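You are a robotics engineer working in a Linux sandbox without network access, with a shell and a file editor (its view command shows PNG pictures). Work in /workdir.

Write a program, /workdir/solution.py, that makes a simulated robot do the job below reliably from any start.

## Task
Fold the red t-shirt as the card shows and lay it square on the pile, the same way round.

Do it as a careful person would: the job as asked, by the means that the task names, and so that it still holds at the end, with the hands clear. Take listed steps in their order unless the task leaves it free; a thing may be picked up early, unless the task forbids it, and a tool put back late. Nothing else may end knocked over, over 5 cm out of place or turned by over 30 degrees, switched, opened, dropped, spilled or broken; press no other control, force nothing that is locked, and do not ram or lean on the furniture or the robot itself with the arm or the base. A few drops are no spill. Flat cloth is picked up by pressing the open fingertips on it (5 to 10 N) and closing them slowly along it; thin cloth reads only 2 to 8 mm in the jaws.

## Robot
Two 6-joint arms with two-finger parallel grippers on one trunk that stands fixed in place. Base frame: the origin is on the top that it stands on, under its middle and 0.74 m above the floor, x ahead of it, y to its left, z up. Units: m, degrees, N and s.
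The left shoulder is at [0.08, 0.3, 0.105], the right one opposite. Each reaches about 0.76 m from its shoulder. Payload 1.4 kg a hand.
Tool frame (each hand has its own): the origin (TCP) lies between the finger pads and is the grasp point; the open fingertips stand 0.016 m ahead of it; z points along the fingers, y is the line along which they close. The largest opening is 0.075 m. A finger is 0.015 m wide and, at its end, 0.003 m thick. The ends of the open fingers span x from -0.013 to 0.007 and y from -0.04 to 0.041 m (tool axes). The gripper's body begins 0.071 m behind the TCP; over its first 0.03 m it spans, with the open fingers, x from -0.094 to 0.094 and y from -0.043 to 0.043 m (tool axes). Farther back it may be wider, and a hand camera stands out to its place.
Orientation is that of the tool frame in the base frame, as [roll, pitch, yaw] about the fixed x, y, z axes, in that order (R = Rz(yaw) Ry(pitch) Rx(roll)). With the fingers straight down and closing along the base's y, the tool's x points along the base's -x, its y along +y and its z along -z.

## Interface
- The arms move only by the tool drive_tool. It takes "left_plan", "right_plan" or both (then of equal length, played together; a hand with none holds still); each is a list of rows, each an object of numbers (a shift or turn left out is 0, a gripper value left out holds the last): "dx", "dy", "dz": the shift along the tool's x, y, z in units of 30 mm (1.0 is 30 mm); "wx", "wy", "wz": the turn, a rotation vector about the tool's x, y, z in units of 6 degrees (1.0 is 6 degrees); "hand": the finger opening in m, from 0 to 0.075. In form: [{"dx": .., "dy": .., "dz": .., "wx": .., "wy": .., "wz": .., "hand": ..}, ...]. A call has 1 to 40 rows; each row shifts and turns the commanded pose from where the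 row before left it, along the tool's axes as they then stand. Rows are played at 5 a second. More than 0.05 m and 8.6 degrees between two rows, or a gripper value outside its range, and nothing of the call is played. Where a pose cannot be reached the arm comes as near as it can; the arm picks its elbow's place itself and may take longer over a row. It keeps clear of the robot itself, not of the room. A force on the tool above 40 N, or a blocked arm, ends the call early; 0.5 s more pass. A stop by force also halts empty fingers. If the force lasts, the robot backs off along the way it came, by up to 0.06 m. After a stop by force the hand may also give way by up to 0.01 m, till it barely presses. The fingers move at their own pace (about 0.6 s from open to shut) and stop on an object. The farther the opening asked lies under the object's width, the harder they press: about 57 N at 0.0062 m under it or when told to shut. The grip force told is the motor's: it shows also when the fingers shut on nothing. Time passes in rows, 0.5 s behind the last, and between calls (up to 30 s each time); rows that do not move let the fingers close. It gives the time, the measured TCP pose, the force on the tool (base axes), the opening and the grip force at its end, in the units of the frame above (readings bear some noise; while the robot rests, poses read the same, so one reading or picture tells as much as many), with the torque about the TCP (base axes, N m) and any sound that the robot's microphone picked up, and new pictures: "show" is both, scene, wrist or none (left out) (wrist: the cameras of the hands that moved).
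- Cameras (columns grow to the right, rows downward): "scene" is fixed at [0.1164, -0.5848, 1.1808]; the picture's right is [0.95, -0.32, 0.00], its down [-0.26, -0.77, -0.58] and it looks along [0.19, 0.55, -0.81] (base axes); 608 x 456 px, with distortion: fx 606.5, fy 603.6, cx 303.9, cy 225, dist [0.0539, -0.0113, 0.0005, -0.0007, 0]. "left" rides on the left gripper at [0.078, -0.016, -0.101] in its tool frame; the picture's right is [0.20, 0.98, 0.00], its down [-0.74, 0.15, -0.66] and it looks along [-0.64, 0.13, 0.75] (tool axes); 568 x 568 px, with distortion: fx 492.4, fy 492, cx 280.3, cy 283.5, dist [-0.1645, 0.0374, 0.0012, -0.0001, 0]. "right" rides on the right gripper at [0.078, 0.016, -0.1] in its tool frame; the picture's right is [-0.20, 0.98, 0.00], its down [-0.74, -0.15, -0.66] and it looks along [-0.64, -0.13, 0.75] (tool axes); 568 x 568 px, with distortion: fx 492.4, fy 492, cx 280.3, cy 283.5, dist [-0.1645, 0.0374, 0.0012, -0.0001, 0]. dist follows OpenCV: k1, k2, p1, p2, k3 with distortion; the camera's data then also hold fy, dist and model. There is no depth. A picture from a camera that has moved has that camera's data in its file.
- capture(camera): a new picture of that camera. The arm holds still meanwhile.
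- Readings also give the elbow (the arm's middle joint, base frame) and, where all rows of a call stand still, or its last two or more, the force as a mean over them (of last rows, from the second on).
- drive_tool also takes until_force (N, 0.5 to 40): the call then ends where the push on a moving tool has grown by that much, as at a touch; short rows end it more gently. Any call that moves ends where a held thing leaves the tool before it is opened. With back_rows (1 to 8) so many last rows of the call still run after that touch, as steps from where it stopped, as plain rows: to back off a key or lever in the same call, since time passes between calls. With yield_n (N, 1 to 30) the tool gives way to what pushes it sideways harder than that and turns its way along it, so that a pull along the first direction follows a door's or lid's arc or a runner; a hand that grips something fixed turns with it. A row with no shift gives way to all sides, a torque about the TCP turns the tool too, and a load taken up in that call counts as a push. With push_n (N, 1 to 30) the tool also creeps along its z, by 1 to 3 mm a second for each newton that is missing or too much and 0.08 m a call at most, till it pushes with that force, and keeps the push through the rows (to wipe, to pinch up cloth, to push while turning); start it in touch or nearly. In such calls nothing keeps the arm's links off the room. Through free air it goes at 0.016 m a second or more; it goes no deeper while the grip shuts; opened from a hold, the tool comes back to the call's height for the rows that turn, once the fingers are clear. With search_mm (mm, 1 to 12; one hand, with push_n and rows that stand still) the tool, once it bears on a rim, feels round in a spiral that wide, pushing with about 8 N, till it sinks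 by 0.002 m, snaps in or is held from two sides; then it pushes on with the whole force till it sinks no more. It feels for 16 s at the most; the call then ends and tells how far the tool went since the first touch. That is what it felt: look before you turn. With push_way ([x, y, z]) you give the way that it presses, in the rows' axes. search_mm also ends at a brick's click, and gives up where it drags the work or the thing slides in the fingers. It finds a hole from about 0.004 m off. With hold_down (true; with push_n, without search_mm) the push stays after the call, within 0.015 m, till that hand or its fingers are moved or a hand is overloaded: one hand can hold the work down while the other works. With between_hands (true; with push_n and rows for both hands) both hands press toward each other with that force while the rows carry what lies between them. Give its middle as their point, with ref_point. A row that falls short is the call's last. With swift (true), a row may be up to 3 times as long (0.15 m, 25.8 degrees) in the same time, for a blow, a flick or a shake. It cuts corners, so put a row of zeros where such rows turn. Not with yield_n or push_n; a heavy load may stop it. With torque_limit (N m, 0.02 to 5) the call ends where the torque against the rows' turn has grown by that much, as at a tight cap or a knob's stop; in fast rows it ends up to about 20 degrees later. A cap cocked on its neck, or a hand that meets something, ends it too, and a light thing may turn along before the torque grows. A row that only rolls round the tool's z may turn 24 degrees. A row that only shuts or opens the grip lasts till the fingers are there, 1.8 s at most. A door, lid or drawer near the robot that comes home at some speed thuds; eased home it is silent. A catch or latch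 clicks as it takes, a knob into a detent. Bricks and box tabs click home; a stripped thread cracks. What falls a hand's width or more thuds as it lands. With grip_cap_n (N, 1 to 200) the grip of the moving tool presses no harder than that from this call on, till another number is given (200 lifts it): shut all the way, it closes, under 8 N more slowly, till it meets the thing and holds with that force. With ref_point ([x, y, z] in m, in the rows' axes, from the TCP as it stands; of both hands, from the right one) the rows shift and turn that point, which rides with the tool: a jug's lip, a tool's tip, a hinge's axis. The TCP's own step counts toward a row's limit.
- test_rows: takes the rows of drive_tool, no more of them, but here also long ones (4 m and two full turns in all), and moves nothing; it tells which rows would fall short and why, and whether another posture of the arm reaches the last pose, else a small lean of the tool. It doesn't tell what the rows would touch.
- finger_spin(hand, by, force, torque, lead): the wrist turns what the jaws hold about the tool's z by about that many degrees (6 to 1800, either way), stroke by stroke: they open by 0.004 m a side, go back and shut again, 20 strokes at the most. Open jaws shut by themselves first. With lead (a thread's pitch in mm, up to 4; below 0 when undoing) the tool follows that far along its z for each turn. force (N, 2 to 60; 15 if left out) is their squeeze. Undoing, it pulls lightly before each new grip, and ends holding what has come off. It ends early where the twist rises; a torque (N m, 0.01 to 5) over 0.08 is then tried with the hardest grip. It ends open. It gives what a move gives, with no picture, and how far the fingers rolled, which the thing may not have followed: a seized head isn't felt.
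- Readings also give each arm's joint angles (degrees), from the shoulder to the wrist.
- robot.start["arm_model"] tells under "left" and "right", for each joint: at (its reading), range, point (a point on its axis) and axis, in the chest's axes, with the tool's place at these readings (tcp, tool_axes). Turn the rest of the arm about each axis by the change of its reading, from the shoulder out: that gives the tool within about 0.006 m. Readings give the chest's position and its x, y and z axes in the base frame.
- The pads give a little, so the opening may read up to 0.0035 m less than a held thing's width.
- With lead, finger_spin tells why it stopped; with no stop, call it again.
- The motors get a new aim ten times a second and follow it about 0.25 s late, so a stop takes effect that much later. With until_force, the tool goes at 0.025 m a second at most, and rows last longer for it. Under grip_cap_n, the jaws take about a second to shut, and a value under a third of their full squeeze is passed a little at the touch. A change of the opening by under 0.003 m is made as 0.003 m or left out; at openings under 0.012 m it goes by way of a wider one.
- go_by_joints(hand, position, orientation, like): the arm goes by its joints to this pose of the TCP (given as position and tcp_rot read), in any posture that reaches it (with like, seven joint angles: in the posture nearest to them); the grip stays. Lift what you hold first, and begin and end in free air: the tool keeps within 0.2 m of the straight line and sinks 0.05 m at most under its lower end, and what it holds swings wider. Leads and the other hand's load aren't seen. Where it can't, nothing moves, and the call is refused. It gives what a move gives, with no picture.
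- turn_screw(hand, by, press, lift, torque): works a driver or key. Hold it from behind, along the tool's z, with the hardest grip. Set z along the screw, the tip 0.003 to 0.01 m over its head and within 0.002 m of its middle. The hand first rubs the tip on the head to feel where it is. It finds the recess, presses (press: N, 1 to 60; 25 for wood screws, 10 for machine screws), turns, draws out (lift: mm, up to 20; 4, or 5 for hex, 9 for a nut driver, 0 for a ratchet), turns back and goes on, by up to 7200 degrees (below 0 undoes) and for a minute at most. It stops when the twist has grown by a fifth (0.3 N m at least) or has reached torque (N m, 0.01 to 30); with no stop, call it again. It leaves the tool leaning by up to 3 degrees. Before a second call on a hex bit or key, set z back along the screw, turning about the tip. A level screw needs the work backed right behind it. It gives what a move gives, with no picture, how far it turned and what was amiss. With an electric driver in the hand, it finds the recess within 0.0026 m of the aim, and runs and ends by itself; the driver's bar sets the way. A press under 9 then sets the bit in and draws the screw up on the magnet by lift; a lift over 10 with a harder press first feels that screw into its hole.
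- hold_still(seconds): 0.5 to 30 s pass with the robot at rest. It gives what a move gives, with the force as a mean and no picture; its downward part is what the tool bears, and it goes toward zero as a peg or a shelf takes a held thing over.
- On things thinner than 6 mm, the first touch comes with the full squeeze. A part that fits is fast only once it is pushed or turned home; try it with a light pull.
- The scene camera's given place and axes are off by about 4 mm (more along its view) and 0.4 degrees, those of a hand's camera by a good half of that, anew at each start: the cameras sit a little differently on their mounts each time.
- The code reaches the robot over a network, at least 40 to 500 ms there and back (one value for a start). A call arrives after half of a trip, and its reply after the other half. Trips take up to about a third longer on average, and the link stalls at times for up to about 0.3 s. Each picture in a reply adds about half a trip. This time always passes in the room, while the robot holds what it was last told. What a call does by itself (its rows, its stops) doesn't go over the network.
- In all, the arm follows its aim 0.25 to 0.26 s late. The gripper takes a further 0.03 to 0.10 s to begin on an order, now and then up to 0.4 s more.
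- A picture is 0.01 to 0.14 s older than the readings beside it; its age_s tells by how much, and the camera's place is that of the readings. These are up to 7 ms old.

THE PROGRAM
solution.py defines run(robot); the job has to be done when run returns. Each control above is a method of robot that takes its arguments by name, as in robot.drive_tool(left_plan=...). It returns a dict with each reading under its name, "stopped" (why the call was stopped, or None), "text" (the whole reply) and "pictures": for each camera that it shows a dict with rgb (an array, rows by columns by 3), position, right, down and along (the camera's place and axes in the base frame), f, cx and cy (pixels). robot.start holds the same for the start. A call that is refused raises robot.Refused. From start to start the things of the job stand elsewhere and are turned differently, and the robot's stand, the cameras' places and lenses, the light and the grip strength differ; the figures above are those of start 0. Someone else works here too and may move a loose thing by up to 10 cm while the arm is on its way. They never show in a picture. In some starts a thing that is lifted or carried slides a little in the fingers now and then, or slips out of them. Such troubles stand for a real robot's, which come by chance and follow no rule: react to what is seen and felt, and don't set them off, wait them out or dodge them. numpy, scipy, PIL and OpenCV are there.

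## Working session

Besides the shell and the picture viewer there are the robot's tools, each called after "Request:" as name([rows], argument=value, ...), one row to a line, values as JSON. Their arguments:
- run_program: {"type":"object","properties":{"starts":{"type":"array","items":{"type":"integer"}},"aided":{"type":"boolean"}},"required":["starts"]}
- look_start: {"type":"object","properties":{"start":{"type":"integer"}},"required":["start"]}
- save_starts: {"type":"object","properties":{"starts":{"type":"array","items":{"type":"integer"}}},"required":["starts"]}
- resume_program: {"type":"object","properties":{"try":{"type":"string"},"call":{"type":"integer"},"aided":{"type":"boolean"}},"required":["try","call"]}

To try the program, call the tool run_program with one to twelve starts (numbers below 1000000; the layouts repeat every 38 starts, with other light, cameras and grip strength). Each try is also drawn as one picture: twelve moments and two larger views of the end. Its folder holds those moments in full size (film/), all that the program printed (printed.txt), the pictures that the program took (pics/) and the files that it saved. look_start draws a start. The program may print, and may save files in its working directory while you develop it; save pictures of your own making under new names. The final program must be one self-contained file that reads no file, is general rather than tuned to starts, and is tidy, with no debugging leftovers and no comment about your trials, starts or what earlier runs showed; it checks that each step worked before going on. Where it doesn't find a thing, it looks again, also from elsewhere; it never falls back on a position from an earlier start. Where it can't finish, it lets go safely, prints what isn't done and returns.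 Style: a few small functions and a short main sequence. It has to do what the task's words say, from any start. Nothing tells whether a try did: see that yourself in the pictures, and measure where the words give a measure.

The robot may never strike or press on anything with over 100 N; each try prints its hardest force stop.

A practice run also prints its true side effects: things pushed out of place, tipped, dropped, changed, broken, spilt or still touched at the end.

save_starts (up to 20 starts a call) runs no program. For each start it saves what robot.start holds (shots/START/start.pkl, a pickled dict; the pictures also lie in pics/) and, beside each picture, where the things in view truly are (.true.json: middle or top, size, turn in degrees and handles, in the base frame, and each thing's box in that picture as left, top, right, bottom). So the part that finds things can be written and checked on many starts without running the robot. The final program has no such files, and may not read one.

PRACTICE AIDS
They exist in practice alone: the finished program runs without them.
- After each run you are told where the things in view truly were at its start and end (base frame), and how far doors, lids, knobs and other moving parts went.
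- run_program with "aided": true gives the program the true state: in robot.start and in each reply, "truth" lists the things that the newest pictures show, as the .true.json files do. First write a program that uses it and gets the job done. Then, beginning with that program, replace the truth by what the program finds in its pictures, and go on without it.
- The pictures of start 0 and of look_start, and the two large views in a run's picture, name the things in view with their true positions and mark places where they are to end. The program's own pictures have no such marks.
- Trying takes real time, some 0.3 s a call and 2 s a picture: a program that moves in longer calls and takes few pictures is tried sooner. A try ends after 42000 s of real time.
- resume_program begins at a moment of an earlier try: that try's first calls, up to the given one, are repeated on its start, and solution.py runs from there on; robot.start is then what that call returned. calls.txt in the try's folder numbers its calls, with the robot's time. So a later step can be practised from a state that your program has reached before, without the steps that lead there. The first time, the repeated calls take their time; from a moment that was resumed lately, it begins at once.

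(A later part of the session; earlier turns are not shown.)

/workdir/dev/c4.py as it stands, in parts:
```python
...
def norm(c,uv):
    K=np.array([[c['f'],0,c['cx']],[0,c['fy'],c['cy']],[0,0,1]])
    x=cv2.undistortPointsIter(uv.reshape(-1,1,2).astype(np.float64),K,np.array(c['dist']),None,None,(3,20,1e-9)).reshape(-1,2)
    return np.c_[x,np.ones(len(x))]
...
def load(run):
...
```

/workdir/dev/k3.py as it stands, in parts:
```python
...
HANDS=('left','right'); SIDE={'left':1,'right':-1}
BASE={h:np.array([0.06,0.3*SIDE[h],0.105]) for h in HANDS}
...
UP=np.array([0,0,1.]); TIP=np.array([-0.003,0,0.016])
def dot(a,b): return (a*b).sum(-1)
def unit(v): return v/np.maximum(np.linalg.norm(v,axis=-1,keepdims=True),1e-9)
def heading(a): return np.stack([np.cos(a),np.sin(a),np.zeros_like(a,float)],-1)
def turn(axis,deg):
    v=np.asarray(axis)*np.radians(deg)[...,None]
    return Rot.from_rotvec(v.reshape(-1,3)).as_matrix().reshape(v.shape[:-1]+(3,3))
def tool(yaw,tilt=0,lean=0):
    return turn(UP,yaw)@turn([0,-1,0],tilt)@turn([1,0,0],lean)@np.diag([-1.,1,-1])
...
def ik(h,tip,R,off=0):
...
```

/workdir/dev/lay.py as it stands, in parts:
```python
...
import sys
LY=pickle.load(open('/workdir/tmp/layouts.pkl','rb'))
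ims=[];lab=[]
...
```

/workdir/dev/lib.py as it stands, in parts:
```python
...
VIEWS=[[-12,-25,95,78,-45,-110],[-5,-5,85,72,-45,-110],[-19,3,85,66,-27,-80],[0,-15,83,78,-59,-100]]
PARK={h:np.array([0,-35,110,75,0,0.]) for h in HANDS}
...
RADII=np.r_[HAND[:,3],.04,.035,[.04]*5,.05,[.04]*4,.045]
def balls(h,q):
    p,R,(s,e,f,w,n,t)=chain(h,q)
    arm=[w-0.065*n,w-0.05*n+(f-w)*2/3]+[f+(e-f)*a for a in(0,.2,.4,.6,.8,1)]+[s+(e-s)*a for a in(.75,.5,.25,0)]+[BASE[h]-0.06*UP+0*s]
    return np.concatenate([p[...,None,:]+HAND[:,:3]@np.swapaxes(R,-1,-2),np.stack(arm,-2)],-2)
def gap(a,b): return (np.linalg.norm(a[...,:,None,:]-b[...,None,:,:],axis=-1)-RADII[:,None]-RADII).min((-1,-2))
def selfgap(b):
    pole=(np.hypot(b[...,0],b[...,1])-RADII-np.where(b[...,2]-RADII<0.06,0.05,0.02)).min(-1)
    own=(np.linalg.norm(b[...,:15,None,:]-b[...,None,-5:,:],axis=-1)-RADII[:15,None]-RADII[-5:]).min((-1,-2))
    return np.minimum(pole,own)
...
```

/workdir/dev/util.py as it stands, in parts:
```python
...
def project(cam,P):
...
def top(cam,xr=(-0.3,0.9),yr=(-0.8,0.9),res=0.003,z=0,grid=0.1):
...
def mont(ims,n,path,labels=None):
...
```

Request:
resume_program(try="009_start34", call=41, aided=true)

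```text
start 34: the program ran to its end; ended at 117 s after 14 calls; force stops 0; side effects: none; picture: runs/010_start34/film.png
truly, at the start (base frame, m): red t-shirt middle [0.214, -0.082, 0.028], its own corners (two of the hem, then the upper outer ends) [[0.158, -0.047, 0.002], [0.161, -0.139, 0.002], [0.182, -0.174, 0.001], [0.195, 0.009, 0.001]], the middle of its top edge [0.304, -0.131, 0.002], 21% lying open; folding card middle [0.529, -0.455, 0.133], turned -98.0 degrees; wash basket middle [0.545, 0.42, 0.043], turned -88.0 degrees; folded blue t-shirt middle [0.165, -0.505, 0.031], turned -55.0 degrees; folded yellow t-shirt middle [0.176, -0.508, 0.01], turned -58.0 degrees
truly, at the end (base frame, m): red t-shirt middle [0.317, -0.017, 0.006], its own corners (two of the hem, then the upper outer ends) [[0.189, 0.143, 0.028], [0.17, -0.144, 0.007], [0.376, -0.222, 0.001], [0.458, 0.204, 0.009]], the middle of its top edge [0.507, -0.051, 0.002], 83% lying open; folded blue t-shirt middle [0.165, -0.505, 0.031], turned -55.0 degrees; folded yellow t-shirt middle [0.176, -0.508, 0.01], turned -58.0 degrees; folding card middle [0.529, -0.455, 0.133], turned -98.0 degrees; wash basket middle [0.545, 0.42, 0.043], turned -88.0 degrees
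/workdir/runs/010_start34
resumed at park 83.9 83.9
1 down    t=86.9 real=9 rows=11S l[400, 96, 0] e[0, 2, 2] F[2, 0, 11] o0.03 r[371, -152, 0] e[0, 0, 4] F[0, 0, 11] o0.0295
2 close   t=93.0 real=46 rows=3 l[400, 96, 50] e[-2, -1, -5] F[0, 0, -3] o0.0036 r[371, -152, 50] e[-4, 1, -1] F[-3, -3, -2] o0.0035
3 lift    t=94.7 real=13 rows=5S l[360, 135, 250] e[-1, -2, 0] F[0, -1, -3] o0.0036 r[360, -135, 250] e[-2, 5, -2] F[-2, 0, -4] o0.0034
4 taut    t=96.5 real=11 rows=6S l[420, 140, 500] e[-6, -1, 6] F[-2, 0, -6] o0.0035 r[420, -140, 500] e[-5, 0, 2] F[-2, 1, -6] o0.0032
   w 0.28 lag 0.001
5 taut    t=97.3 real=5 rows=1 l[420, 150, 500] e[2, -7, -5] F[-2, -2, -6] o0.0036 r[420, -150, 500] e[0, 6, -5] F[1, 2, 1] o0.0034
   w 0.3 lag 0.013
6 lay     t=101.8 real=32 rows=19S l[170, 143, 8] e[5, -12, 2] F[3, -4, 2] o0.0035 r[170, -143, 8] e[1, 12, 3] F[0, 1, 2] o0.0032
7 drop    t=103.7 real=12 rows=4 l[170, 143, 120] e[-4, -2, -1] F[-1, 1, -3] o0.0295 r[170, -144, 120] e[-5, -1, 3] F[0, -2, -2] o0.0302
   truth [189, 143, 28] [170, -144, 7] [376, -222, 1] [458, 204, 9] [507, -51, 2] 0.83 0.036
```

Request:
resume_program(try="009_start18", call=42, aided=true)

```text
start 18: the program ran to its end; ended at 122 s after 14 calls; force stops 0; side effects: none; picture: runs/011_start18/film.png
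truly, at the start (base frame, m): red t-shirt middle [0.259, 0.064, 0.028], its own corners (two of the hem, then the upper outer ends) [[0.298, 0.012, 0.002], [0.328, 0.099, 0.002], [0.319, 0.139, 0.001], [0.245, -0.028, 0.001]], the middle of its top edge [0.191, 0.141, 0.002], 20% lying open; folded blue t-shirt middle [0.54, 0.375, 0.031], turned 49.0 degrees; folded yellow t-shirt middle [0.534, 0.389, 0.01], turned 46.0 degrees; folding card middle [0.31, 0.651, 0.133], turned 46.0 degrees
truly, at the end (base frame, m): red t-shirt middle [0.279, 0.037, 0.01], its own corners (two of the hem, then the upper outer ends) [[0.2, 0.169, 0.005], [0.384, 0.248, 0.002], [0.462, -0.023, 0.007], [0.208, -0.081, 0.026]], the middle of its top edge [0.321, -0.039, 0.007], 62% lying open; folded blue t-shirt middle [0.54, 0.375, 0.031], turned 49.0 degrees; folding card middle [0.31, 0.651, 0.133], turned 46.0 degrees; folded yellow t-shirt middle [0.534, 0.389, 0.01], turned 46.0 degrees
/workdir/runs/011_start18
resumed at park 88.3 88.3
1 down    t=91.8 real=11 rows=13S l[430, -38, 0] e[-3, 1, 1] F[2, -3, 12] o0.0301 r[220, -134, 0] e[-7, -8, -2] F[1, 1, 14] o0.0296
2 close   t=98.0 real=76 rows=3 l[430, -38, 50] e[-6, 3, -8] F[-6, 6, -2] o0.0025 r[220, -134, 50] e[-4, -7, -5] F[0, -1, -2] o0.003
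3 lift    t=99.6 real=17 rows=4S l[414, 50, 200] e[-3, -1, -4] F[4, -3, 2] o0.0025 r[246, -149, 200] e[-4, 1, -6] F[-1, 0, -2] o0.0029
4 taut    t=101.8 real=27 rows=7S l[380, 200, 480] e[-11, -9, 10] F[0, -3, -2] o0.0025 r[380, -100, 480] e[4, 10, -18] F[-2, 0, -9] o0.003
   w 0.3 lag 0.017
5 lay     t=105.3 real=36 rows=14S l[200, 181, 100] e[0, -3, 0] F[1, -2, 2] o0.0025 r[200, -101, 100] e[-3, -4, -6] F[1, 0, 2] o0.0029
6 lay     t=106.5 real=13 rows=2 l[200, 181, 8] e[-3, 0, -1] F[0, 0, 3] o0.0025 r[200, -101, 8] e[-3, -3, -5] F[1, 1, 2] o0.0029
7 drop    t=108.2 real=19 rows=4 l[200, 181, 120] e[-5, -1, -3] F[0, 2, -2] o0.0305 r[200, -101, 120] e[-5, -3, -6] F[0, -1, -2] o0.0299
   truth [200, 169, 5] [384, 248, 2] [462, -23, 7] [208, -81, 26] [321, -39, 7] 0.62 0.051
```

```bash
ls /workdir/runs | tail -3
```

```text
009_start49
010_start34
011_start18
```

```bash
cd /workdir/dev; cat > tv.py <<'E'
from util import *
import sys
def mosaic(V,xr=(0.05,0.7),yr=(-0.35,0.45),res=0.001):
    out=None
    for v in V:
        lab=cv2.connectedComponents((cv2.blur(v['rgb'],(5,5)).astype(int).max(2)<95).astype(np.uint8)&(np.ptp(cv2.blur(v['rgb'],(5,5)).astype(int),axis=2)<25))[1]
        f=cv2.dilate(np.isin(lab,[k for k in set(lab[-1]) if k]).astype(np.uint8),np.ones((21,21)))
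        d=cv2.distanceTransform(np.pad(1-f,1),cv2.DIST_L2,3)[1:-1,1:-1]
        t=top(v,xr,yr,res,0.003,0).astype(float);w=top({**v,'rgb':np.minimum(d,120)},xr,yr,res,0.003,0)[...,None]**4
        out=(t*w,w) if out is None else (out[0]+t*w,out[1]+w)
    im=(out[0]/(out[1]+1e-6)).astype(np.uint8)
    for x in np.arange(-1,1,.05):
        for y in np.arange(-1,1,.05): cv2.circle(im,(int(round((yr[1]-y)/res)),int(round((xr[1]-x)/res))),1+(abs(round(x*20))%2==0 and abs(round(y*20))%2==0),(0,255,255),-1)
    return im
if __name__=='__main__':
    res=float(sys.argv[1]);cols=int(sys.argv[2]);ims=[];lab=[]
    for run in sys.argv[3:]:
        L=pickle.load(open(f'/workdir/runs/{run}/log.pkl','rb'));G=[[]]
        for l in L:
            if l[0]=='view': G[-1]+=[c for k,c in l[1]['pictures'].items() if k!='scene']
            elif l[0]!='park' and G[-1]: G.append([])
        for k,V in enumerate(g for g in G if len(g)>1): ims.append(mosaic(V,res=res));lab.append(f'{run} {k}')
    mont(ims,cols,'/workdir/tmp/t.png',lab)
E
python3 tv.py 0.001 2 010_start34 011_start18
```

```text
(no output)
```

View /workdir/tmp/t.png

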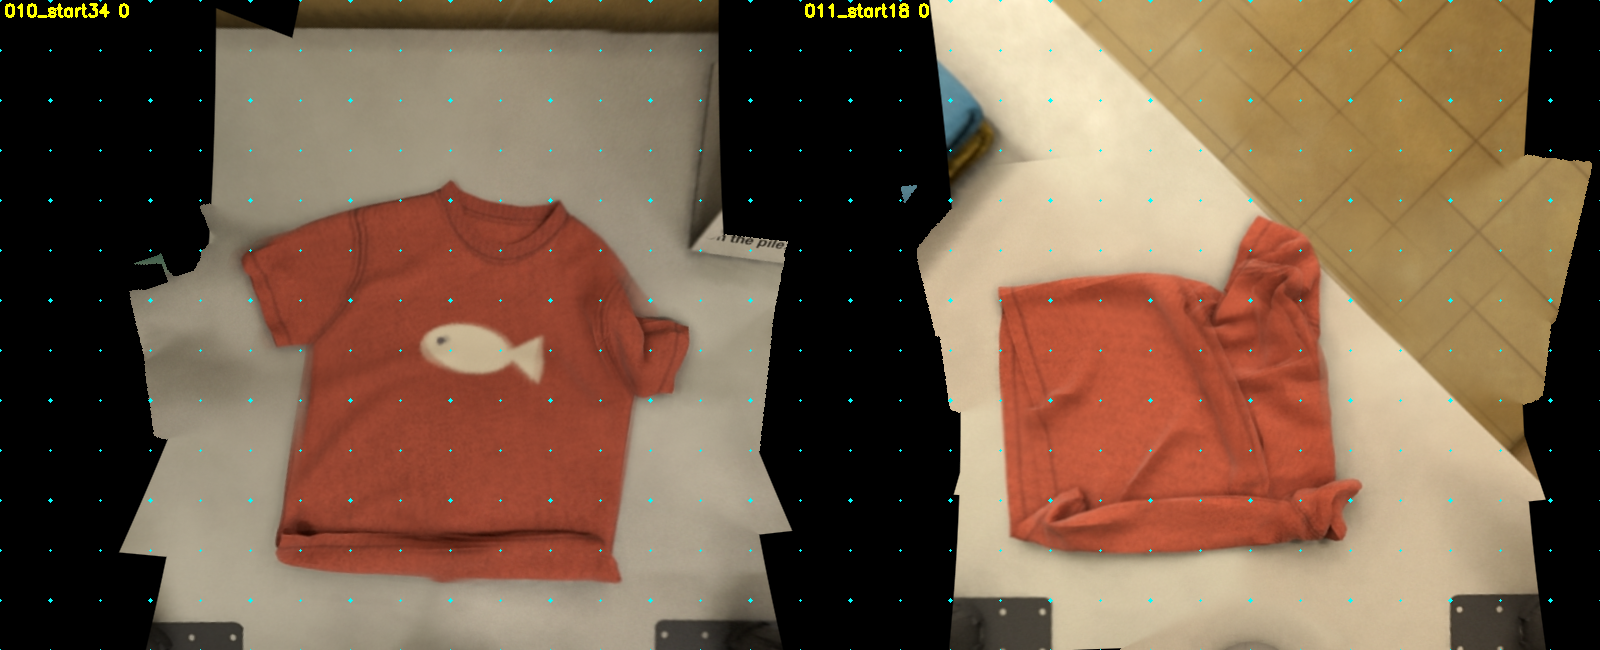

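View /workdir/runs/010_start34/film.png

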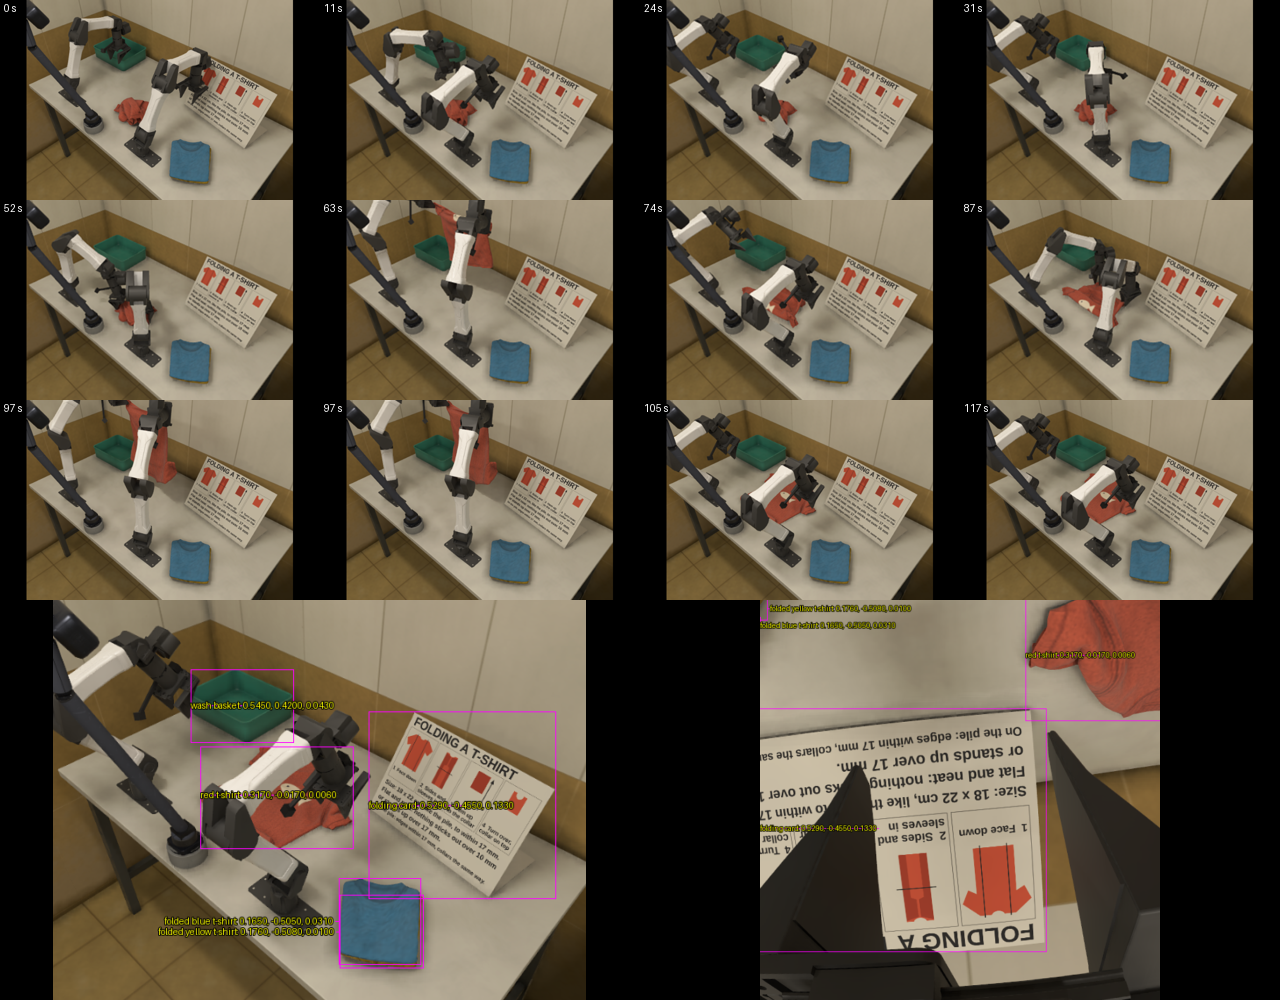

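```bash
cd /workdir/dev; cat > edges.py <<'E'
from util import *
out={}
for n in range(38):
    if n in(11,26,34): continue
    s=pickle.load(open(f'/workdir/shots/{n}/start.pkl','rb'));c=s['pictures']['scene']
    im=cv2.GaussianBlur(c['rgb'],(0,0),0.8).astype(np.float32)+3
    f=np.log(im[...,0]/im[...,2]);best=None
    t=np.linspace(-0.1,0.8,120)
    for a in np.radians(np.arange(30,60,.5)):
        u=np.array([np.cos(a),np.sin(a),0]);v=np.array([u[1],-u[0],0])
        b=np.arange(.24,.42,.002)
        g=lambda d:cv2.remap(f,*np.moveaxis(project(c,t[:,None,None]*u+(b[:,None]+d)*v).astype(np.float32),-1,0),cv2.INTER_LINEAR,borderValue=np.nan)
        d=g(.004)-g(-.004);sc=np.nansum(np.clip(d,-.25,.25),0);k=sc.argmax()
        if best is None or sc[k]>best[0]: best=(sc[k],np.degrees(a),b[k])
    out[n]=best[1:];print(n,np.round(best,3),end='; ')
pickle.dump(out,open('/workdir/tmp/edges.pkl','wb'))
E
python3 edges.py; cat > rm.py <<'E'
from ex import *
from util import mont
xs=np.arange(.66,-.1,-.02);ys=np.arange(.6,-.4,-.02)
M=np.zeros((len(xs),len(ys),3),np.uint8)
for i,x in enumerate(xs):
    for j,y in enumerate(ys):
        yaw,t=np.meshgrid(np.arange(-180,180,15.),np.arange(-40,41,10.));
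        p=V(x,y);R=turn(unit(np.cross(p-BASE['left'],UP)),t.ravel())@tool(yaw.ravel());q,m=ik('left',p,R);ok=(m>8)&(selfgap(balls('left',q))>0.005)
        ok=ok.reshape(t.shape); M[i,j]=[255*ok.any(0).mean(),255*ok[4].mean(),0]
im=cv2.resize(M,None,fx=16,fy=16,interpolation=0)
for i in range(0,len(xs)):
    for j in range(0,len(ys)):
        if round(xs[i]*100)%10==0 and round(ys[j]*100)%10==0: cv2.circle(im,(j*16+8,i*16+8),5 if abs(xs[i])+abs(ys[j])<.01 else 2,(0,200,255),-1)
mont([im],1,'/workdir/tmp/t.png')
E
python3 rm.py
```

```text
0 [21.729 45.     0.36 ]; 1 [24.5   44.5    0.352]; 2 [21.625 45.5    0.364]; 3 [29.396 45.     0.388]; 4 [14.616 45.     0.314]; 5 [21.956 44.5    0.302]; 6 [21.573 45.     0.358]; 7 [29.564 45.     0.362]; 8 [29.454 45.     0.37 ]; 9 [17.615 44.     0.302]; 10 [22.874 45.     0.366]; 12 [18.362 45.     0.354]; 13 [20.835 45.5    0.372]; 14 [24.388 45.     0.354]; 15 [23.332 45.     0.364]; 16 [28.322 45.5    0.368]; 17 [17.    45.     0.356]; 18 [28.411 45.     0.378]; 19 [16.329 44.5    0.352]; 20 [15.25  45.     0.298]; 21 [20.452 45.     0.366]; 22 [24.723 44.5    0.352]; 23 [18.272 45.     0.356]; 24 [23.776 45.     0.356]; 25 [19.37  45.5    0.372]; 27 [20.537 45.5    0.362]; 28 [20.365 45.     0.364]; 29 [22.327 45.5    0.356]; 30 [25.25  45.     0.358]; 31 [25.75  44.5    0.358]; 32 [25.346 45.5    0.366]; 33 [29.912 45.     0.292]; 35 [23.184 45.     0.354]; 36 [27.    44.5    0.348]; 37 [19.899 45.     0.358]; 
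```

View /workdir/tmp/t.png

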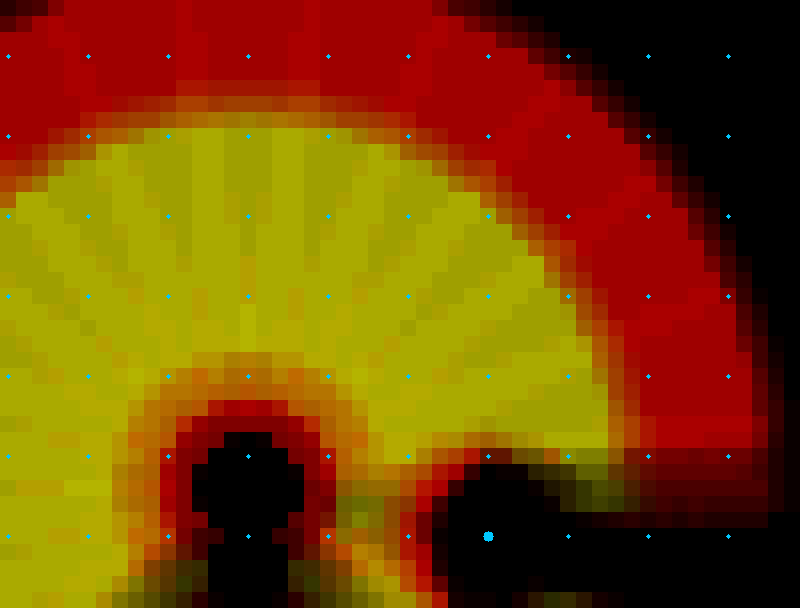

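```bash
cd /workdir/dev; cat > place.py <<'E'
from ex import *
from util import mont
LY=pickle.load(open('/workdir/tmp/layouts.pkl','rb'));ED=pickle.load(open('/workdir/tmp/edges.pkl','rb'))
L=0.45
HALF=np.array([(0,.015),(.056,0),(.145,.044),(.248,.11),(.2,.192),(.162,.185),(.16,L)]);T=np.r_[HALF,HALF[:0:-1]*[-1,1]];T=np.c_[L/2-T[:,1],T[:,0]]
RES=0.005;X0,Y0=0.8,0.8
def px(p): return np.stack([(Y0-p[...,1])/RES,(X0-p[...,0])/RES],-1)
def rect(c,yaw,a,b): u=heading(np.radians(yaw))[:2];v=np.array([-u[1],u[0]]);return np.array([c[:2]+s*a/2*u+t*b/2*v for s,t in((1,1),(1,-1),(-1,-1),(-1,1))])
def world(n):
    t=LY[n];M=np.zeros((200,320),np.uint8);X,Y=np.meshgrid(X0-RES*np.arange(200),Y0-RES*np.arange(320),indexing='ij')
    if n in ED: M[(X-Y)/2**.5>ED[n][1]]=1
    else: M[(X<-0.05)|(X>0.66)]=1
    f=lambda r,v:cv2.fillPoly(M,[px(r).round().astype(np.int32)],v)
    for k,v in(('folded blue t-shirt',2),('folded yellow t-shirt',2),('folding card',3),('wash basket',3)):
        if k in t: o=t[k];f(rect(np.array(o['centre']),o['yaw'],*o['size'][:2]),v)
    M[np.hypot(X,Y)<0.055]=3
    for s in(1,-1): f(rect(np.array([.06,.3*s]),0,.07,.2),4);M[np.hypot(X-.06,Y-.3*s)<0.05]=3
    return M
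def at(M,p): k=px(p).round().astype(int);return M[np.clip(k[...,1],0,199),np.clip(k[...,0],0,319)]
def put(P,G):
    a=np.radians(G[:,2:3]);return np.stack([G[:,:1]+P[:,0]*np.cos(a)-P[:,1]*np.sin(a),G[:,1:2]+P[:,0]*np.sin(a)+P[:,1]*np.cos(a)],-1)
g=np.stack(np.meshgrid(np.arange(-.24,.25,.02)+.005,np.arange(-.25,.26,.02)),-1).reshape(-1,2)
IN=np.array([p for p in g if cv2.pointPolygonTest(T.astype(np.float32),tuple(map(float,p)),False)>=0])
G=np.stack(np.meshgrid(np.arange(.15,.45,.01),np.arange(-.15,.25,.01),np.arange(0,360,5.)),-1).reshape(-1,3)
def far(h,p): r=np.linalg.norm(p-BASE[h][:2],axis=-1);return np.maximum(r-.56,0)+np.maximum(.13-r,0)+np.maximum(.1-np.linalg.norm(p,axis=-1),0)
if __name__=='__main__':
  ims=[];lab=[]
  K=np.array([(-L/2+.015,.145),(-L/2+.015,-.145),(L/2-.115,.225),(L/2-.115,-.225)]);KM=K*[1,-1]+np.sign(K[:,1:])*[0,.18]
  for n in [28,6,31,10,25,0,5,16,29,4,33,9,12,18,11]:
    M=world(n);c=np.zeros(len(G))
    for s in range(0,len(G),8000):
        g=G[s:s+8000];v=at(M,put(IN,g));c[s:s+8000]=np.array([0,1,1,10,.5])[v].sum(1)*4
    k=put(K,G);km=put(KM,G);c+=30*(at(M,k)>0).sum(1)
    a=far('right',k[:,:2]).sum(1)+far('left',k[:,2:]).sum(1)+far('right',km[:,:2]).sum(1)+far('left',km[:,2:]).sum(1)
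    b=far('left',k[:,:2]).sum(1)+far('right',k[:,2:]).sum(1)+far('left',km[:,:2]).sum(1)+far('right',km[:,2:]).sum(1)
    im=np.array([[220,220,220],[120,90,40],[60,120,220],[30,30,30],[110,110,110]],np.uint8)[M];t=str(n)
    for cc,col in((a,(255,0,0)),(b,(0,160,0))):
        i=(c+cc*2000).argmin();cv2.polylines(im,[px(put(T,G[i:i+1])[0]).round().astype(np.int32)],True,col);t+=' %d/%d'%(c[i],cc[i]*1000)
    ims.append(cv2.resize(im[10:190,30:250],None,fx=1.45,fy=1.45));lab.append(t)
  mont(ims,5,'/workdir/tmp/t.png',lab)
E
python3 -c "
import pickle;L=pickle.load(open('/workdir/tmp/layouts.pkl','rb'));print(L[11])"; python3 place.py
```

```text
{'red t-shirt': {'name': 'red t-shirt', 'centre': [0.224, -0.164, 0.028], 'corners': [[0.216, -0.065, 0.038], [0.123, -0.098, 0.013], [0.222, -0.276, 0.011], [0.346, -0.198, 0.008]], 'top_z': 0.073, 'own_corners': [[0.159, -0.154, 0.002], [0.198, -0.237, 0.002], [0.232, -0.26, 0.001], [0.17, -0.088, 0.001]], 'lies_open': 0.2, 'neck': [0.325, -0.172, 0.002]}, 'wash basket': {'name': 'wash basket', 'centre': [0.545, 0.37, 0.043], 'size': [0.3, 0.23, 0.085], 'yaw': -88.0, 'tilt': 0, 'foot_top_z': [0.0, 0.085], 'box': [44, 174, 583, 518]}, 'folding card': {'name': 'folding card', 'centre': [0.471, -0.475, 0.133], 'size': [0.42, 0.193, 0.265], 'yaw': -93.0, 'tilt': 0, 'foot_top_z': [0.0, 0.265]}, 'folded blue t-shirt': {'name': 'folded blue t-shirt', 'centre': [0.189, -0.544, 0.031], 'size': [0.189, 0.229, 0.021], 'yaw': -115.0, 'tilt': 0, 'foot_top_z': [0.021, 0.042]}, 'folded yellow t-shirt': {'name': 'folded yellow t-shirt', 'centre': [0.193, -0.55, 0.01], 'size': [0.189, 0.229, 0.021], 'yaw': -118.0, 'tilt': 0, 'foot_top_z': [-0.002, 0.022]}}
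```

View /workdir/tmp/t.png

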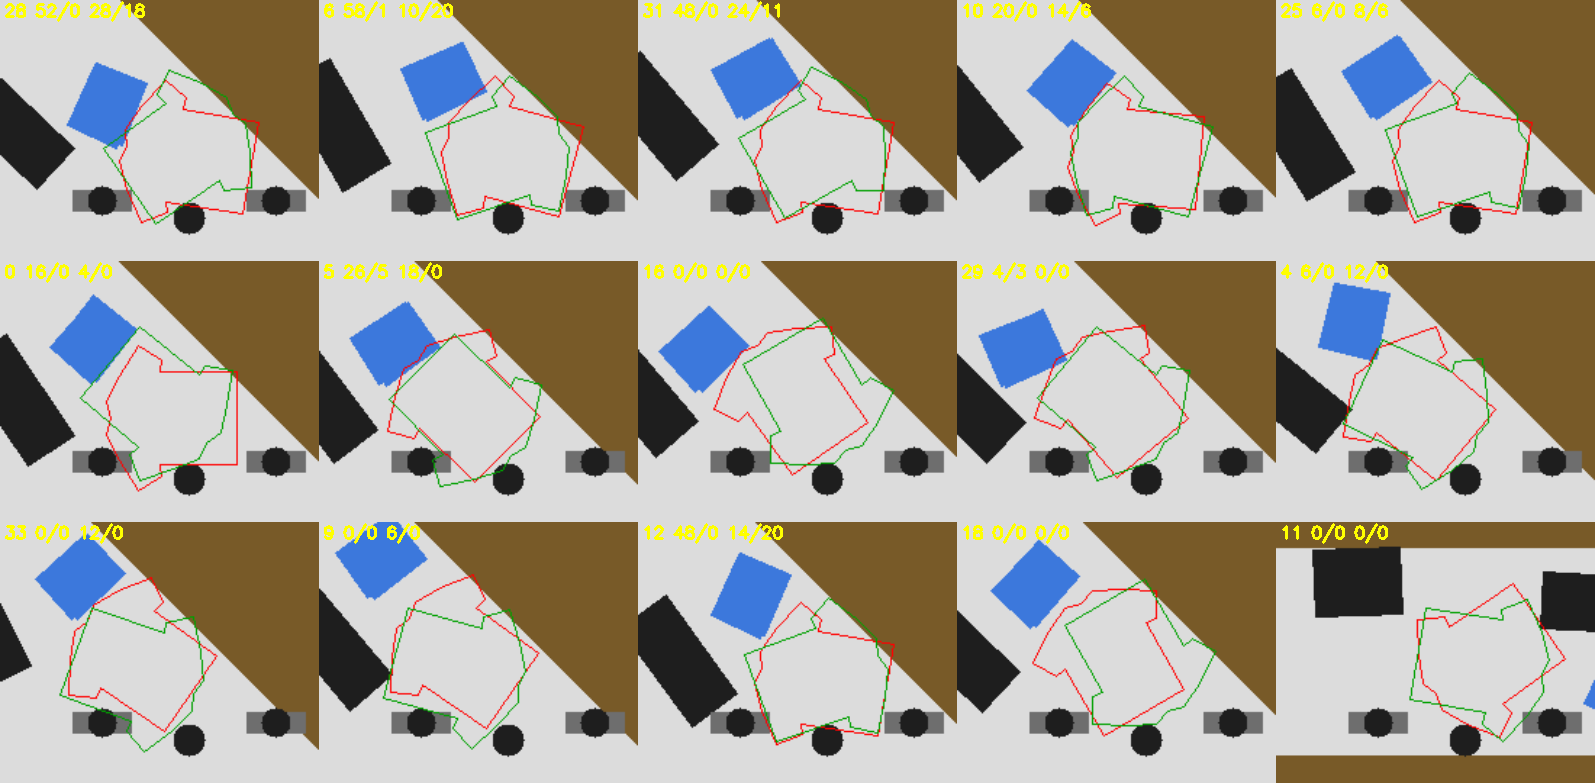

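```bash
cd /workdir/dev; cat > rz.py <<'E'
from ex import *
T=np.arange(-50,100,5.)
print('z\\r ',*['%4d'%r for r in range(10,76,4)])
for z in(0,.05,.1,.2,.3,.35,.4,.45,.5,.55):
  for rel in(0,90):
    row=[]
    for r in np.arange(.1,.76,.04):
        p=V(.06+r,.3,z);R=turn([0,-1,0],T)@tool(float(rel));q,m=ik('left',p,R);B=balls('left',q)
        ok=(m>6)&(selfgap(B)>0.003)&((B[:,4:15,2]-RADII[4:15]).min(1)>0.005)
        row.append('%4d'%T[ok][np.abs(T[ok]).argmin()] if ok.any() else '   -')
    print('%.2f'%z,*row,rel)
print(fk('left',PARK['left'])[0],[fk('left',np.array(v,float))[0].round(2) for v in VIEWS])
E
python3 rz.py
```

```text
z\r    10   14   18   22   26   30   34   38   42   46   50   54   58   62   66   70   74
0.00    -  -15    0    0    0    0    0    0    0    0   10   20   30   35    -    -    - 0
0.00   -5    0    0    0    0    0    0    0    0    0    5   10   20   30   40   50   60 90
0.05    -  -15    0    0    0    0    0    0    0    5   15   25   30   40   50   60    - 0
0.05  -15    0    0    0    0    0    0    0    0    0    5   15   25   30   40   50   65 90
0.10    -    0    0    0    0    0    0    5   10   15   20   30   35   45   55   65   75 0
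0.10    -    0    0    0    0    0    0    0    5   10   15   20   30   35   45   55   65 90
0.20   45   30   25   20   20   20   20   20   25   30   35   40   50   55   65   75   85 0
0.20    -    -   25   20   15   15   15   15   20   20   25   35   40   45   55   65   75 90
0.30    -   55   45   40   40   40   40   40   40   45   50   55   65   70   75   85    - 0
0.30    -    -   50   40   35   35   35   35   35   35   40   50   55   60   70   80   95 90
0.35    -   60   55   50   50   45   45   50   50   55   60   65   70   80   85   95    - 0
0.35    -    -    -   50   45   45   40   40   45   45   50   55   65   70   75   85    - 90
0.40    -    -   65   60   60   55   55   60   60   65   70   75   80   85   95    -    - 0
0.40    -    -    -   60   55   50   50   50   55   55   60   65   70   80   85    -    - 90
0.45    -    -   70   70   65   65   65   70   70   75   80   85   90   95    -    -    - 0
0.45    -    -    -   65   60   60   60   60   65   65   70   75   80   90   95    -    - 90
0.50    -    -   80   75   75   75   80   80   85   85   90   95    -    -    -    -    - 0
0.50    -    -    -   75   70   70   70   70   75   75   80   85   90    -    -    -    - 90
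0.55    -    -    -   90   90   90   90   90   95   95    -    -    -    -    -    -    - 0
0.55    -    -    -   80   80   80   80   80   85   85   90   95    -    -    -    -    - 90
[0.24215809 0.3        0.20039759] [array([0.25, 0.1 , 0.34]), array([0.37, 0.12, 0.32]), array([0.37, 0.07, 0.24]), array([0.3 , 0.12, 0.4 ])]
```

```bash
cd /workdir/dev; cat > plan.py <<'E'
from lib import *
LENGTH,BODY,STRIP=0.45,0.16,0.09
RES=0.005;X0,Y0=0.85,0.85;SHAPE=(200,340)
def V(*a): return np.array(a+(0,)*(3-len(a)),float)
def toward(deg): return heading(np.radians(deg))
def wrap(a): return (a+180)%360-180
def norm(v): return np.linalg.norm(v,axis=-1)
def bearing(v): return np.degrees(np.arctan2(v[...,1],v[...,0]))
def other(h): return HANDS[h=='left']
def at(M,p):
    return M[np.clip(((X0-p[...,0])/RES+.5).astype(int),0,M.shape[0]-1),np.clip(((Y0-p[...,1])/RES+.5).astype(int),0,M.shape[1]-1)]
def put(pose,P):
    """points of a frame (x, y, angle) in the base frame"""
    P=np.asarray(P,float);P=np.concatenate([P,np.zeros(P.shape[:-1]+(3-P.shape[-1],))],-1)
    g=np.asarray(pose,float).reshape(np.shape(pose)[:-1]+(1,)*(P.ndim-1)+(3,));c,s=np.cos(np.radians(g[...,2])),np.sin(np.radians(g[...,2]))
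    return np.stack([g[...,0]+c*P[...,0]-s*P[...,1],g[...,1]+s*P[...,0]+c*P[...,1],P[...,2]+0*c],-1)
def off_line(p,a,b):
    d=b-a;return norm(p-a-d*np.clip(dot(p-a,d)/dot(d,d),0,1)[...,None])
def excess(x,scale): return (np.maximum(x,0)/scale)**3
def strain1(h,p):
    b=BASE[h][:2];r=norm(p[...,:2]-b);z=np.minimum(p[...,2],0.2)
    return excess(r-0.45-0.5*z,0.06)+excess(0.2+z/4-r,0.03)+excess(0.16-off_line(np.zeros(2),b,p[...,:2]),0.03)
def strain(P):
    l,r=P[...,0,:2],P[...,1,:2];a,b=BASE['left'][:2],BASE['right'][:2]
    apart=np.minimum(off_line(l,b,r),off_line(r,a,l))
    side=lambda p,q,s:np.sign((q-p)[...,0]*(s-p)[...,1]-(q-p)[...,1]*(s-p)[...,0])
    crossed=(side(a,l,b)!=side(a,l,r))&(side(b,r,a)!=side(b,r,l))
    return (strain1('left',P[...,0,:])+strain1('right',P[...,1,:])+excess(np.minimum(0.22,norm(l-r))-apart,0.035)+50*crossed).max(-1)
def either(P): return np.minimum(strain(P),strain(P[...,::-1,:]))
PLACES=np.stack(np.meshgrid(np.arange(.1,.56,.015),np.arange(-.33,.34,.015),np.arange(-180,180,7.5)),-1).reshape(-1,3)
def crowding(room,P,margin=0.03): return (np.clip(margin-at(room['clear'],P),0,0.12)/0.025)**2
LEANS=np.array([(a,b) for a in range(-40,100,8) for b in(-32,-16,0,16,32)],float)
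def postures(room,h,P,yaw,wish,slack):
    off=np.arange(-slack,slack+1,15.);spin=np.r_[off,off+180][:,None];a=np.unwrap(bearing(P-BASE[h]),period=360)
    rel=np.unwrap(yaw,period=360)-a;rel=wrap(rel[0]+spin)+rel-rel[0];held=np.clip(rel,-108,108)
    tilt=toward(a-90)[:,None]*LEANS[:,:1]+toward(a)[:,None]*LEANS[:,1:]
    R=turn(tilt,1)@tool(a+held)[:,:,None]
    R[:,0]=tool(yaw[0]+spin,np.linspace(-44,44,len(LEANS)))
    q,m=ik(h,P[:,None],R);B=balls(h,q);body=B[...,4:,:]
    over=(body[...,2]-RADII[4:]-at(room['height'],body))[...,:-1].min(-1)
    c=(1-dot(R[...,2],wish[:,None]))*12+excess(12-m,4)+excess(0.015-selfgap(B),0.007)+np.minimum(excess(0.02-over,0.01),20)
    k=c.argmin(-1)[...,None];pick=lambda x:np.take_along_axis(x,k.reshape(k.shape+(1,)*(x.ndim-3)),2)[:,:,0]
    wrist=((rel-held)/20)**2+pick(c)-(1-dot(pick(R)[...,2],wish))*12*(P[:,2]>0.1)
    return pick(R),pick(B),wrist[:,0]+wrist[:,1:].max(1)+(np.r_[off,off]/30)**2+(rel[:,0]/150)**2
def plan(room,hands,P,yaw,lean=None,slack=15):
    """P: K x hands x 3, yaw: K x hands (direction of tool x), lean: K x hands x 3 horizontal part of the wanted finger direction"""
    wish=-UP+(0*P if lean is None else lean)
    if len(hands)==2:
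        d=(P[:,::-1]-P)*[1,1,0];wish=wish+unit(d)*np.clip((0.24-norm(d))*3.5,0,0.45)[...,None]
    O=[postures(room,h,P[:,i],yaw[:,i],unit(wish[:,i]),slack) for i,h in enumerate(hands)]
    if len(hands)==1: k=O[0][2].argmin();return O[0][2][k],O[0][0][k][:,None]
    (Ra,Ba,ca),(Rb,Bb,cb)=[[x[np.argsort(o[2])[:8]] for x in o] for o in O]
    c=ca[:,None]+cb+excess(0.025-gap(Ba[:,None],Bb[None]).min(-1),0.012)
    i,j=np.unravel_index(c.argmin(),c.shape);return c[i,j],np.stack([Ra[i],Rb[j]],1)
def arc(a,b,rise=0.42,n=4):
    t=np.linspace(0,np.pi,n+1).reshape((-1,)+(1,)*a.ndim)
    return a+(b-a)*(0.5*t/np.pi+0.25*(1-np.cos(t)))+UP*rise*norm(b-a)[...,None]*np.sin(t)
# shirt frame: x from the hem to the collar (collar's top at 0), y to the left
def side_fold(s):
    a=np.array([V(-LENGTH+.015,s*(BODY-.012)),V(-.125,s*.225)]);return arc(a,a*[1,-1,1]+V(0,2*s*STRIP))
def hem_fold():
    a=np.array([V(-LENGTH+.012,.072),V(-LENGTH+.012,-.072)]);return arc(a,a*[0,1,1]+V(-.03))
def lay_path(length,pleat=0,drag=0.05):
    """(distance behind the end point, height) of a hand that lays a hanging cloth"""
    top=length-pleat+drag;k=0.55*length
    mid=[(top-k,length-k),(top-k+pleat/2,length-k-pleat/2)] if pleat else [(top-k,length-k)]
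    return np.array([(top,length+0.03),(top,length-0.02)]+mid+[(0.045,0.04),(0,0.006)])
def first_fold(s):
    p=lay_path(STRIP+0.24);return np.array([[V(x,s*(STRIP-d),z) for x in(-LENGTH+.012,-.04)] for d,z in p])
def half_outline(s):
    return np.array([(x,s*y) for x,y in[(-LENGTH,STRIP),(-.33,STRIP),(-.2,STRIP),(-.1,STRIP),(-.02,STRIP),(0,0),(-.04,-.14),(-.11,-.24),(-.19,-.19),(-.3,-BODY),(-LENGTH,-BODY),(-LENGTH,-.03)]])
def strip_costs(room,s,order):
    lay=put(PLACES,first_fold(s)[[0,3,4]][:,::order])
    return [crowding(room,put(PLACES,half_outline(s))).sum(-1),strain(lay),either(put(PLACES,side_fold(-s)[[0,4]])),either(put(PLACES,hem_fold()[::2]))]
E
cat > troom.py <<'E'
from plan import *
LY=pickle.load(open('/workdir/tmp/layouts.pkl','rb'));ED=pickle.load(open('/workdir/tmp/edges.pkl','rb'))
def px(p): return np.stack([(Y0-p[...,1])/RES,(X0-p[...,0])/RES],-1)
def true_room(n):
    n%=38;t=LY[n];M=np.zeros(SHAPE,np.uint8);X,Y=np.meshgrid(X0-RES*np.arange(SHAPE[0]),Y0-RES*np.arange(SHAPE[1]),indexing='ij');H=np.zeros(SHAPE,np.float32)
    M[((X-Y)/2**.5>ED[n][1]) if n in ED else (X<-0.05)|(X>0.66)]=1
    def f(pose,a,b,v,z):
        r=[px(put(pose,[(s*a/2,u*b/2) for s,u in((1,1),(1,-1),(-1,-1),(-1,1))])).round().astype(np.int32)];cv2.fillPoly(M,r,v);cv2.fillPoly(H,r,z)
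    for k,v,z in(('folded blue t-shirt',2,.045),('folded yellow t-shirt',2,.045),('folding card',3,.1),('wash basket',3,.09)):
        if k in t: o=t[k];f(o['centre'][:2]+[o['yaw']],*o['size'][:2],v,z)
    M[np.hypot(X,Y)<0.05]=3
    for s in(1,-1): f((.06,.3*s,0),.07,.2,4,.01);M[np.hypot(X-.06,Y-.3*s)<0.05]=3
    d=lambda m:cv2.distanceTransform(m.astype(np.uint8),cv2.DIST_L2,5)*RES
    return dict(clear=d(M==0)-d(M>0),height=H,cls=M)
def draw(room,polys,scale=1.45):
    im=np.array([[220,220,220],[120,90,40],[60,120,220],[30,30,30],[110,110,110]],np.uint8)[room['cls']]
    for P,col in polys: cv2.polylines(im,[px(P).round().astype(np.int32)],True,col)
    return cv2.resize(im[20:200,50:260],None,fx=scale,fy=scale)
if __name__=='__main__':
    from util import mont
    ims=[];lab=[]
    for n in [28,6,31,10,25,0,5,16,29,4,33,9,12,18,11]:
        room=true_room(n);polys=[];t=time.time();print(n,end=' ')
        for (s,order),col in zip(((1,1),(-1,1),(1,-1),(-1,-1)),((0,160,0),(0,200,200),(255,0,0),(255,0,255))):
            C=np.array(strip_costs(room,s,order));i=C.sum(0).argmin();polys.append((put(PLACES[i],half_outline(s)),col))
            P=put(PLACES[i],hem_fold());c=min(plan(room,HANDS,p,np.full((5,2),PLACES[i,2]))[0] for p in(P,P[:,::-1]))
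            print('| %4d'%PLACES[i,2],*['%4.1f'%x for x in C[:,i]],'H%5.1f'%c,end=' ')
        print();ims.append(draw(room,polys));lab.append(n)
    print(time.time()-t);mont(ims,5,'/workdir/tmp/t.png',lab)
E
python3 troom.py
```

```text
28 |  -90  3.4  3.4 13.2 39.2 H 75.1 |  -30  0.0  3.3 25.9  7.5 H  7.1 |   67 19.5  2.7  1.1 12.7 H 11.3 |  135 22.0 18.6  1.7 18.0 H 29.0 
6 |  -90  3.6  3.4 13.2 39.2 H 74.1 |  -30  0.0  3.3 25.9  7.5 H  7.1 |   67 12.4  1.4  0.3 18.0 H  5.8 |  127 17.6 13.4  1.1 18.9 H 50.9 
31 |  -90  3.6  3.4 13.2 39.2 H 74.1 |  -30  0.0  3.3 25.9  7.5 H  7.1 |   67  7.5  1.4  0.3 18.0 H  5.8 |  127 13.7 13.4  1.1 18.9 H 35.5 
10 |  -90  3.4  3.4 13.2 39.2 H 74.1 |  -30  0.0  3.3 25.9  7.5 H  7.1 |   67  9.7  2.7  1.1 12.7 H 11.3 |  127 11.0 13.4  1.1 18.9 H 49.4 
25 |  -52 16.9 14.8 10.0 11.4 H  5.4 | -120 15.4  0.9  0.0 14.7 H  4.3 |   67  3.0  1.4  0.3 18.0 H  5.8 |  127  5.2 13.4  1.1 18.9 H 42.4 
0 |  -52 21.3 14.8 10.0 11.4 H  5.4 | -112  8.4  3.2  0.0 17.9 H  4.6 |   67  1.0  2.8  0.2 17.7 H  5.3 |  127  6.9 13.4  1.1 18.9 H 41.4 
5 |  -52  0.0  5.6 20.3 35.4 H  4.4 |  -30  0.0  3.3 25.9  7.5 H  7.1 |   30  0.0  3.3 25.9  7.5 H  7.1 |   52  0.0  5.6 20.3 35.4 H  4.4 
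16 |  -52 15.5 14.8 10.0 11.4 H  5.4 | -112 11.3  0.3  0.0 15.3 H  5.7 |   67  2.7  0.8  0.7 16.1 H  5.9 |  127  3.6 13.4  1.1 18.9 H 41.4 
29 |  -52 23.1 14.8 10.0 11.4 H  5.4 | -112  9.3  3.2  0.0 17.9 H  4.6 |   67  4.8  0.8  0.7 16.1 H  5.9 |  135  2.9 18.6  1.7 18.0 H 57.2 
4 |  -52  0.0  5.6 20.3 35.4 H  4.4 |  -30  0.0  3.3 25.9  7.5 H  7.1 |   67 10.4  2.8  0.2 17.7 H  5.3 |  135 16.8 17.3  4.1 21.9 H 31.8 
33 |  -52  0.0  5.6 20.3 35.4 H  4.4 |  -30  0.0  3.3 25.9  7.5 H  7.1 |   30  0.0  3.3 25.9  7.5 H  7.1 |   52  0.0  5.6 20.3 35.4 H  4.4 
9 |  -52  0.0  5.6 20.3 35.4 H  4.4 |  -30  0.0  3.3 25.9  7.5 H  7.1 |   30  0.0  3.3 25.9  7.5 H  7.1 |   52  0.0  5.6 20.3 35.4 H  4.4 
12 |  -90  3.7  3.4 13.2 39.2 H 74.1 | -112 14.4  3.2  0.0 17.9 H  4.6 |   67  3.5  1.4  0.3 18.0 H  5.8 |  127 11.5 13.4  1.1 18.9 H 90.2 
18 |  -52 12.4 14.8 10.0 11.4 H  5.4 | -112  9.3  0.3  0.0 15.3 H  5.7 |   67  3.1  2.7  1.1 12.7 H 11.3 |  127  4.2 12.8  0.2 17.6 H123.3 
11 | -127  0.2 14.1  0.1 12.0 H 61.3 | -112  0.0  2.5  0.0 10.9 H  5.3 |  112  0.4  2.5  0.0 10.9 H  5.3 |  127  0.1 14.1  0.1 12.0 H 63.1 
2.072399616241455
```

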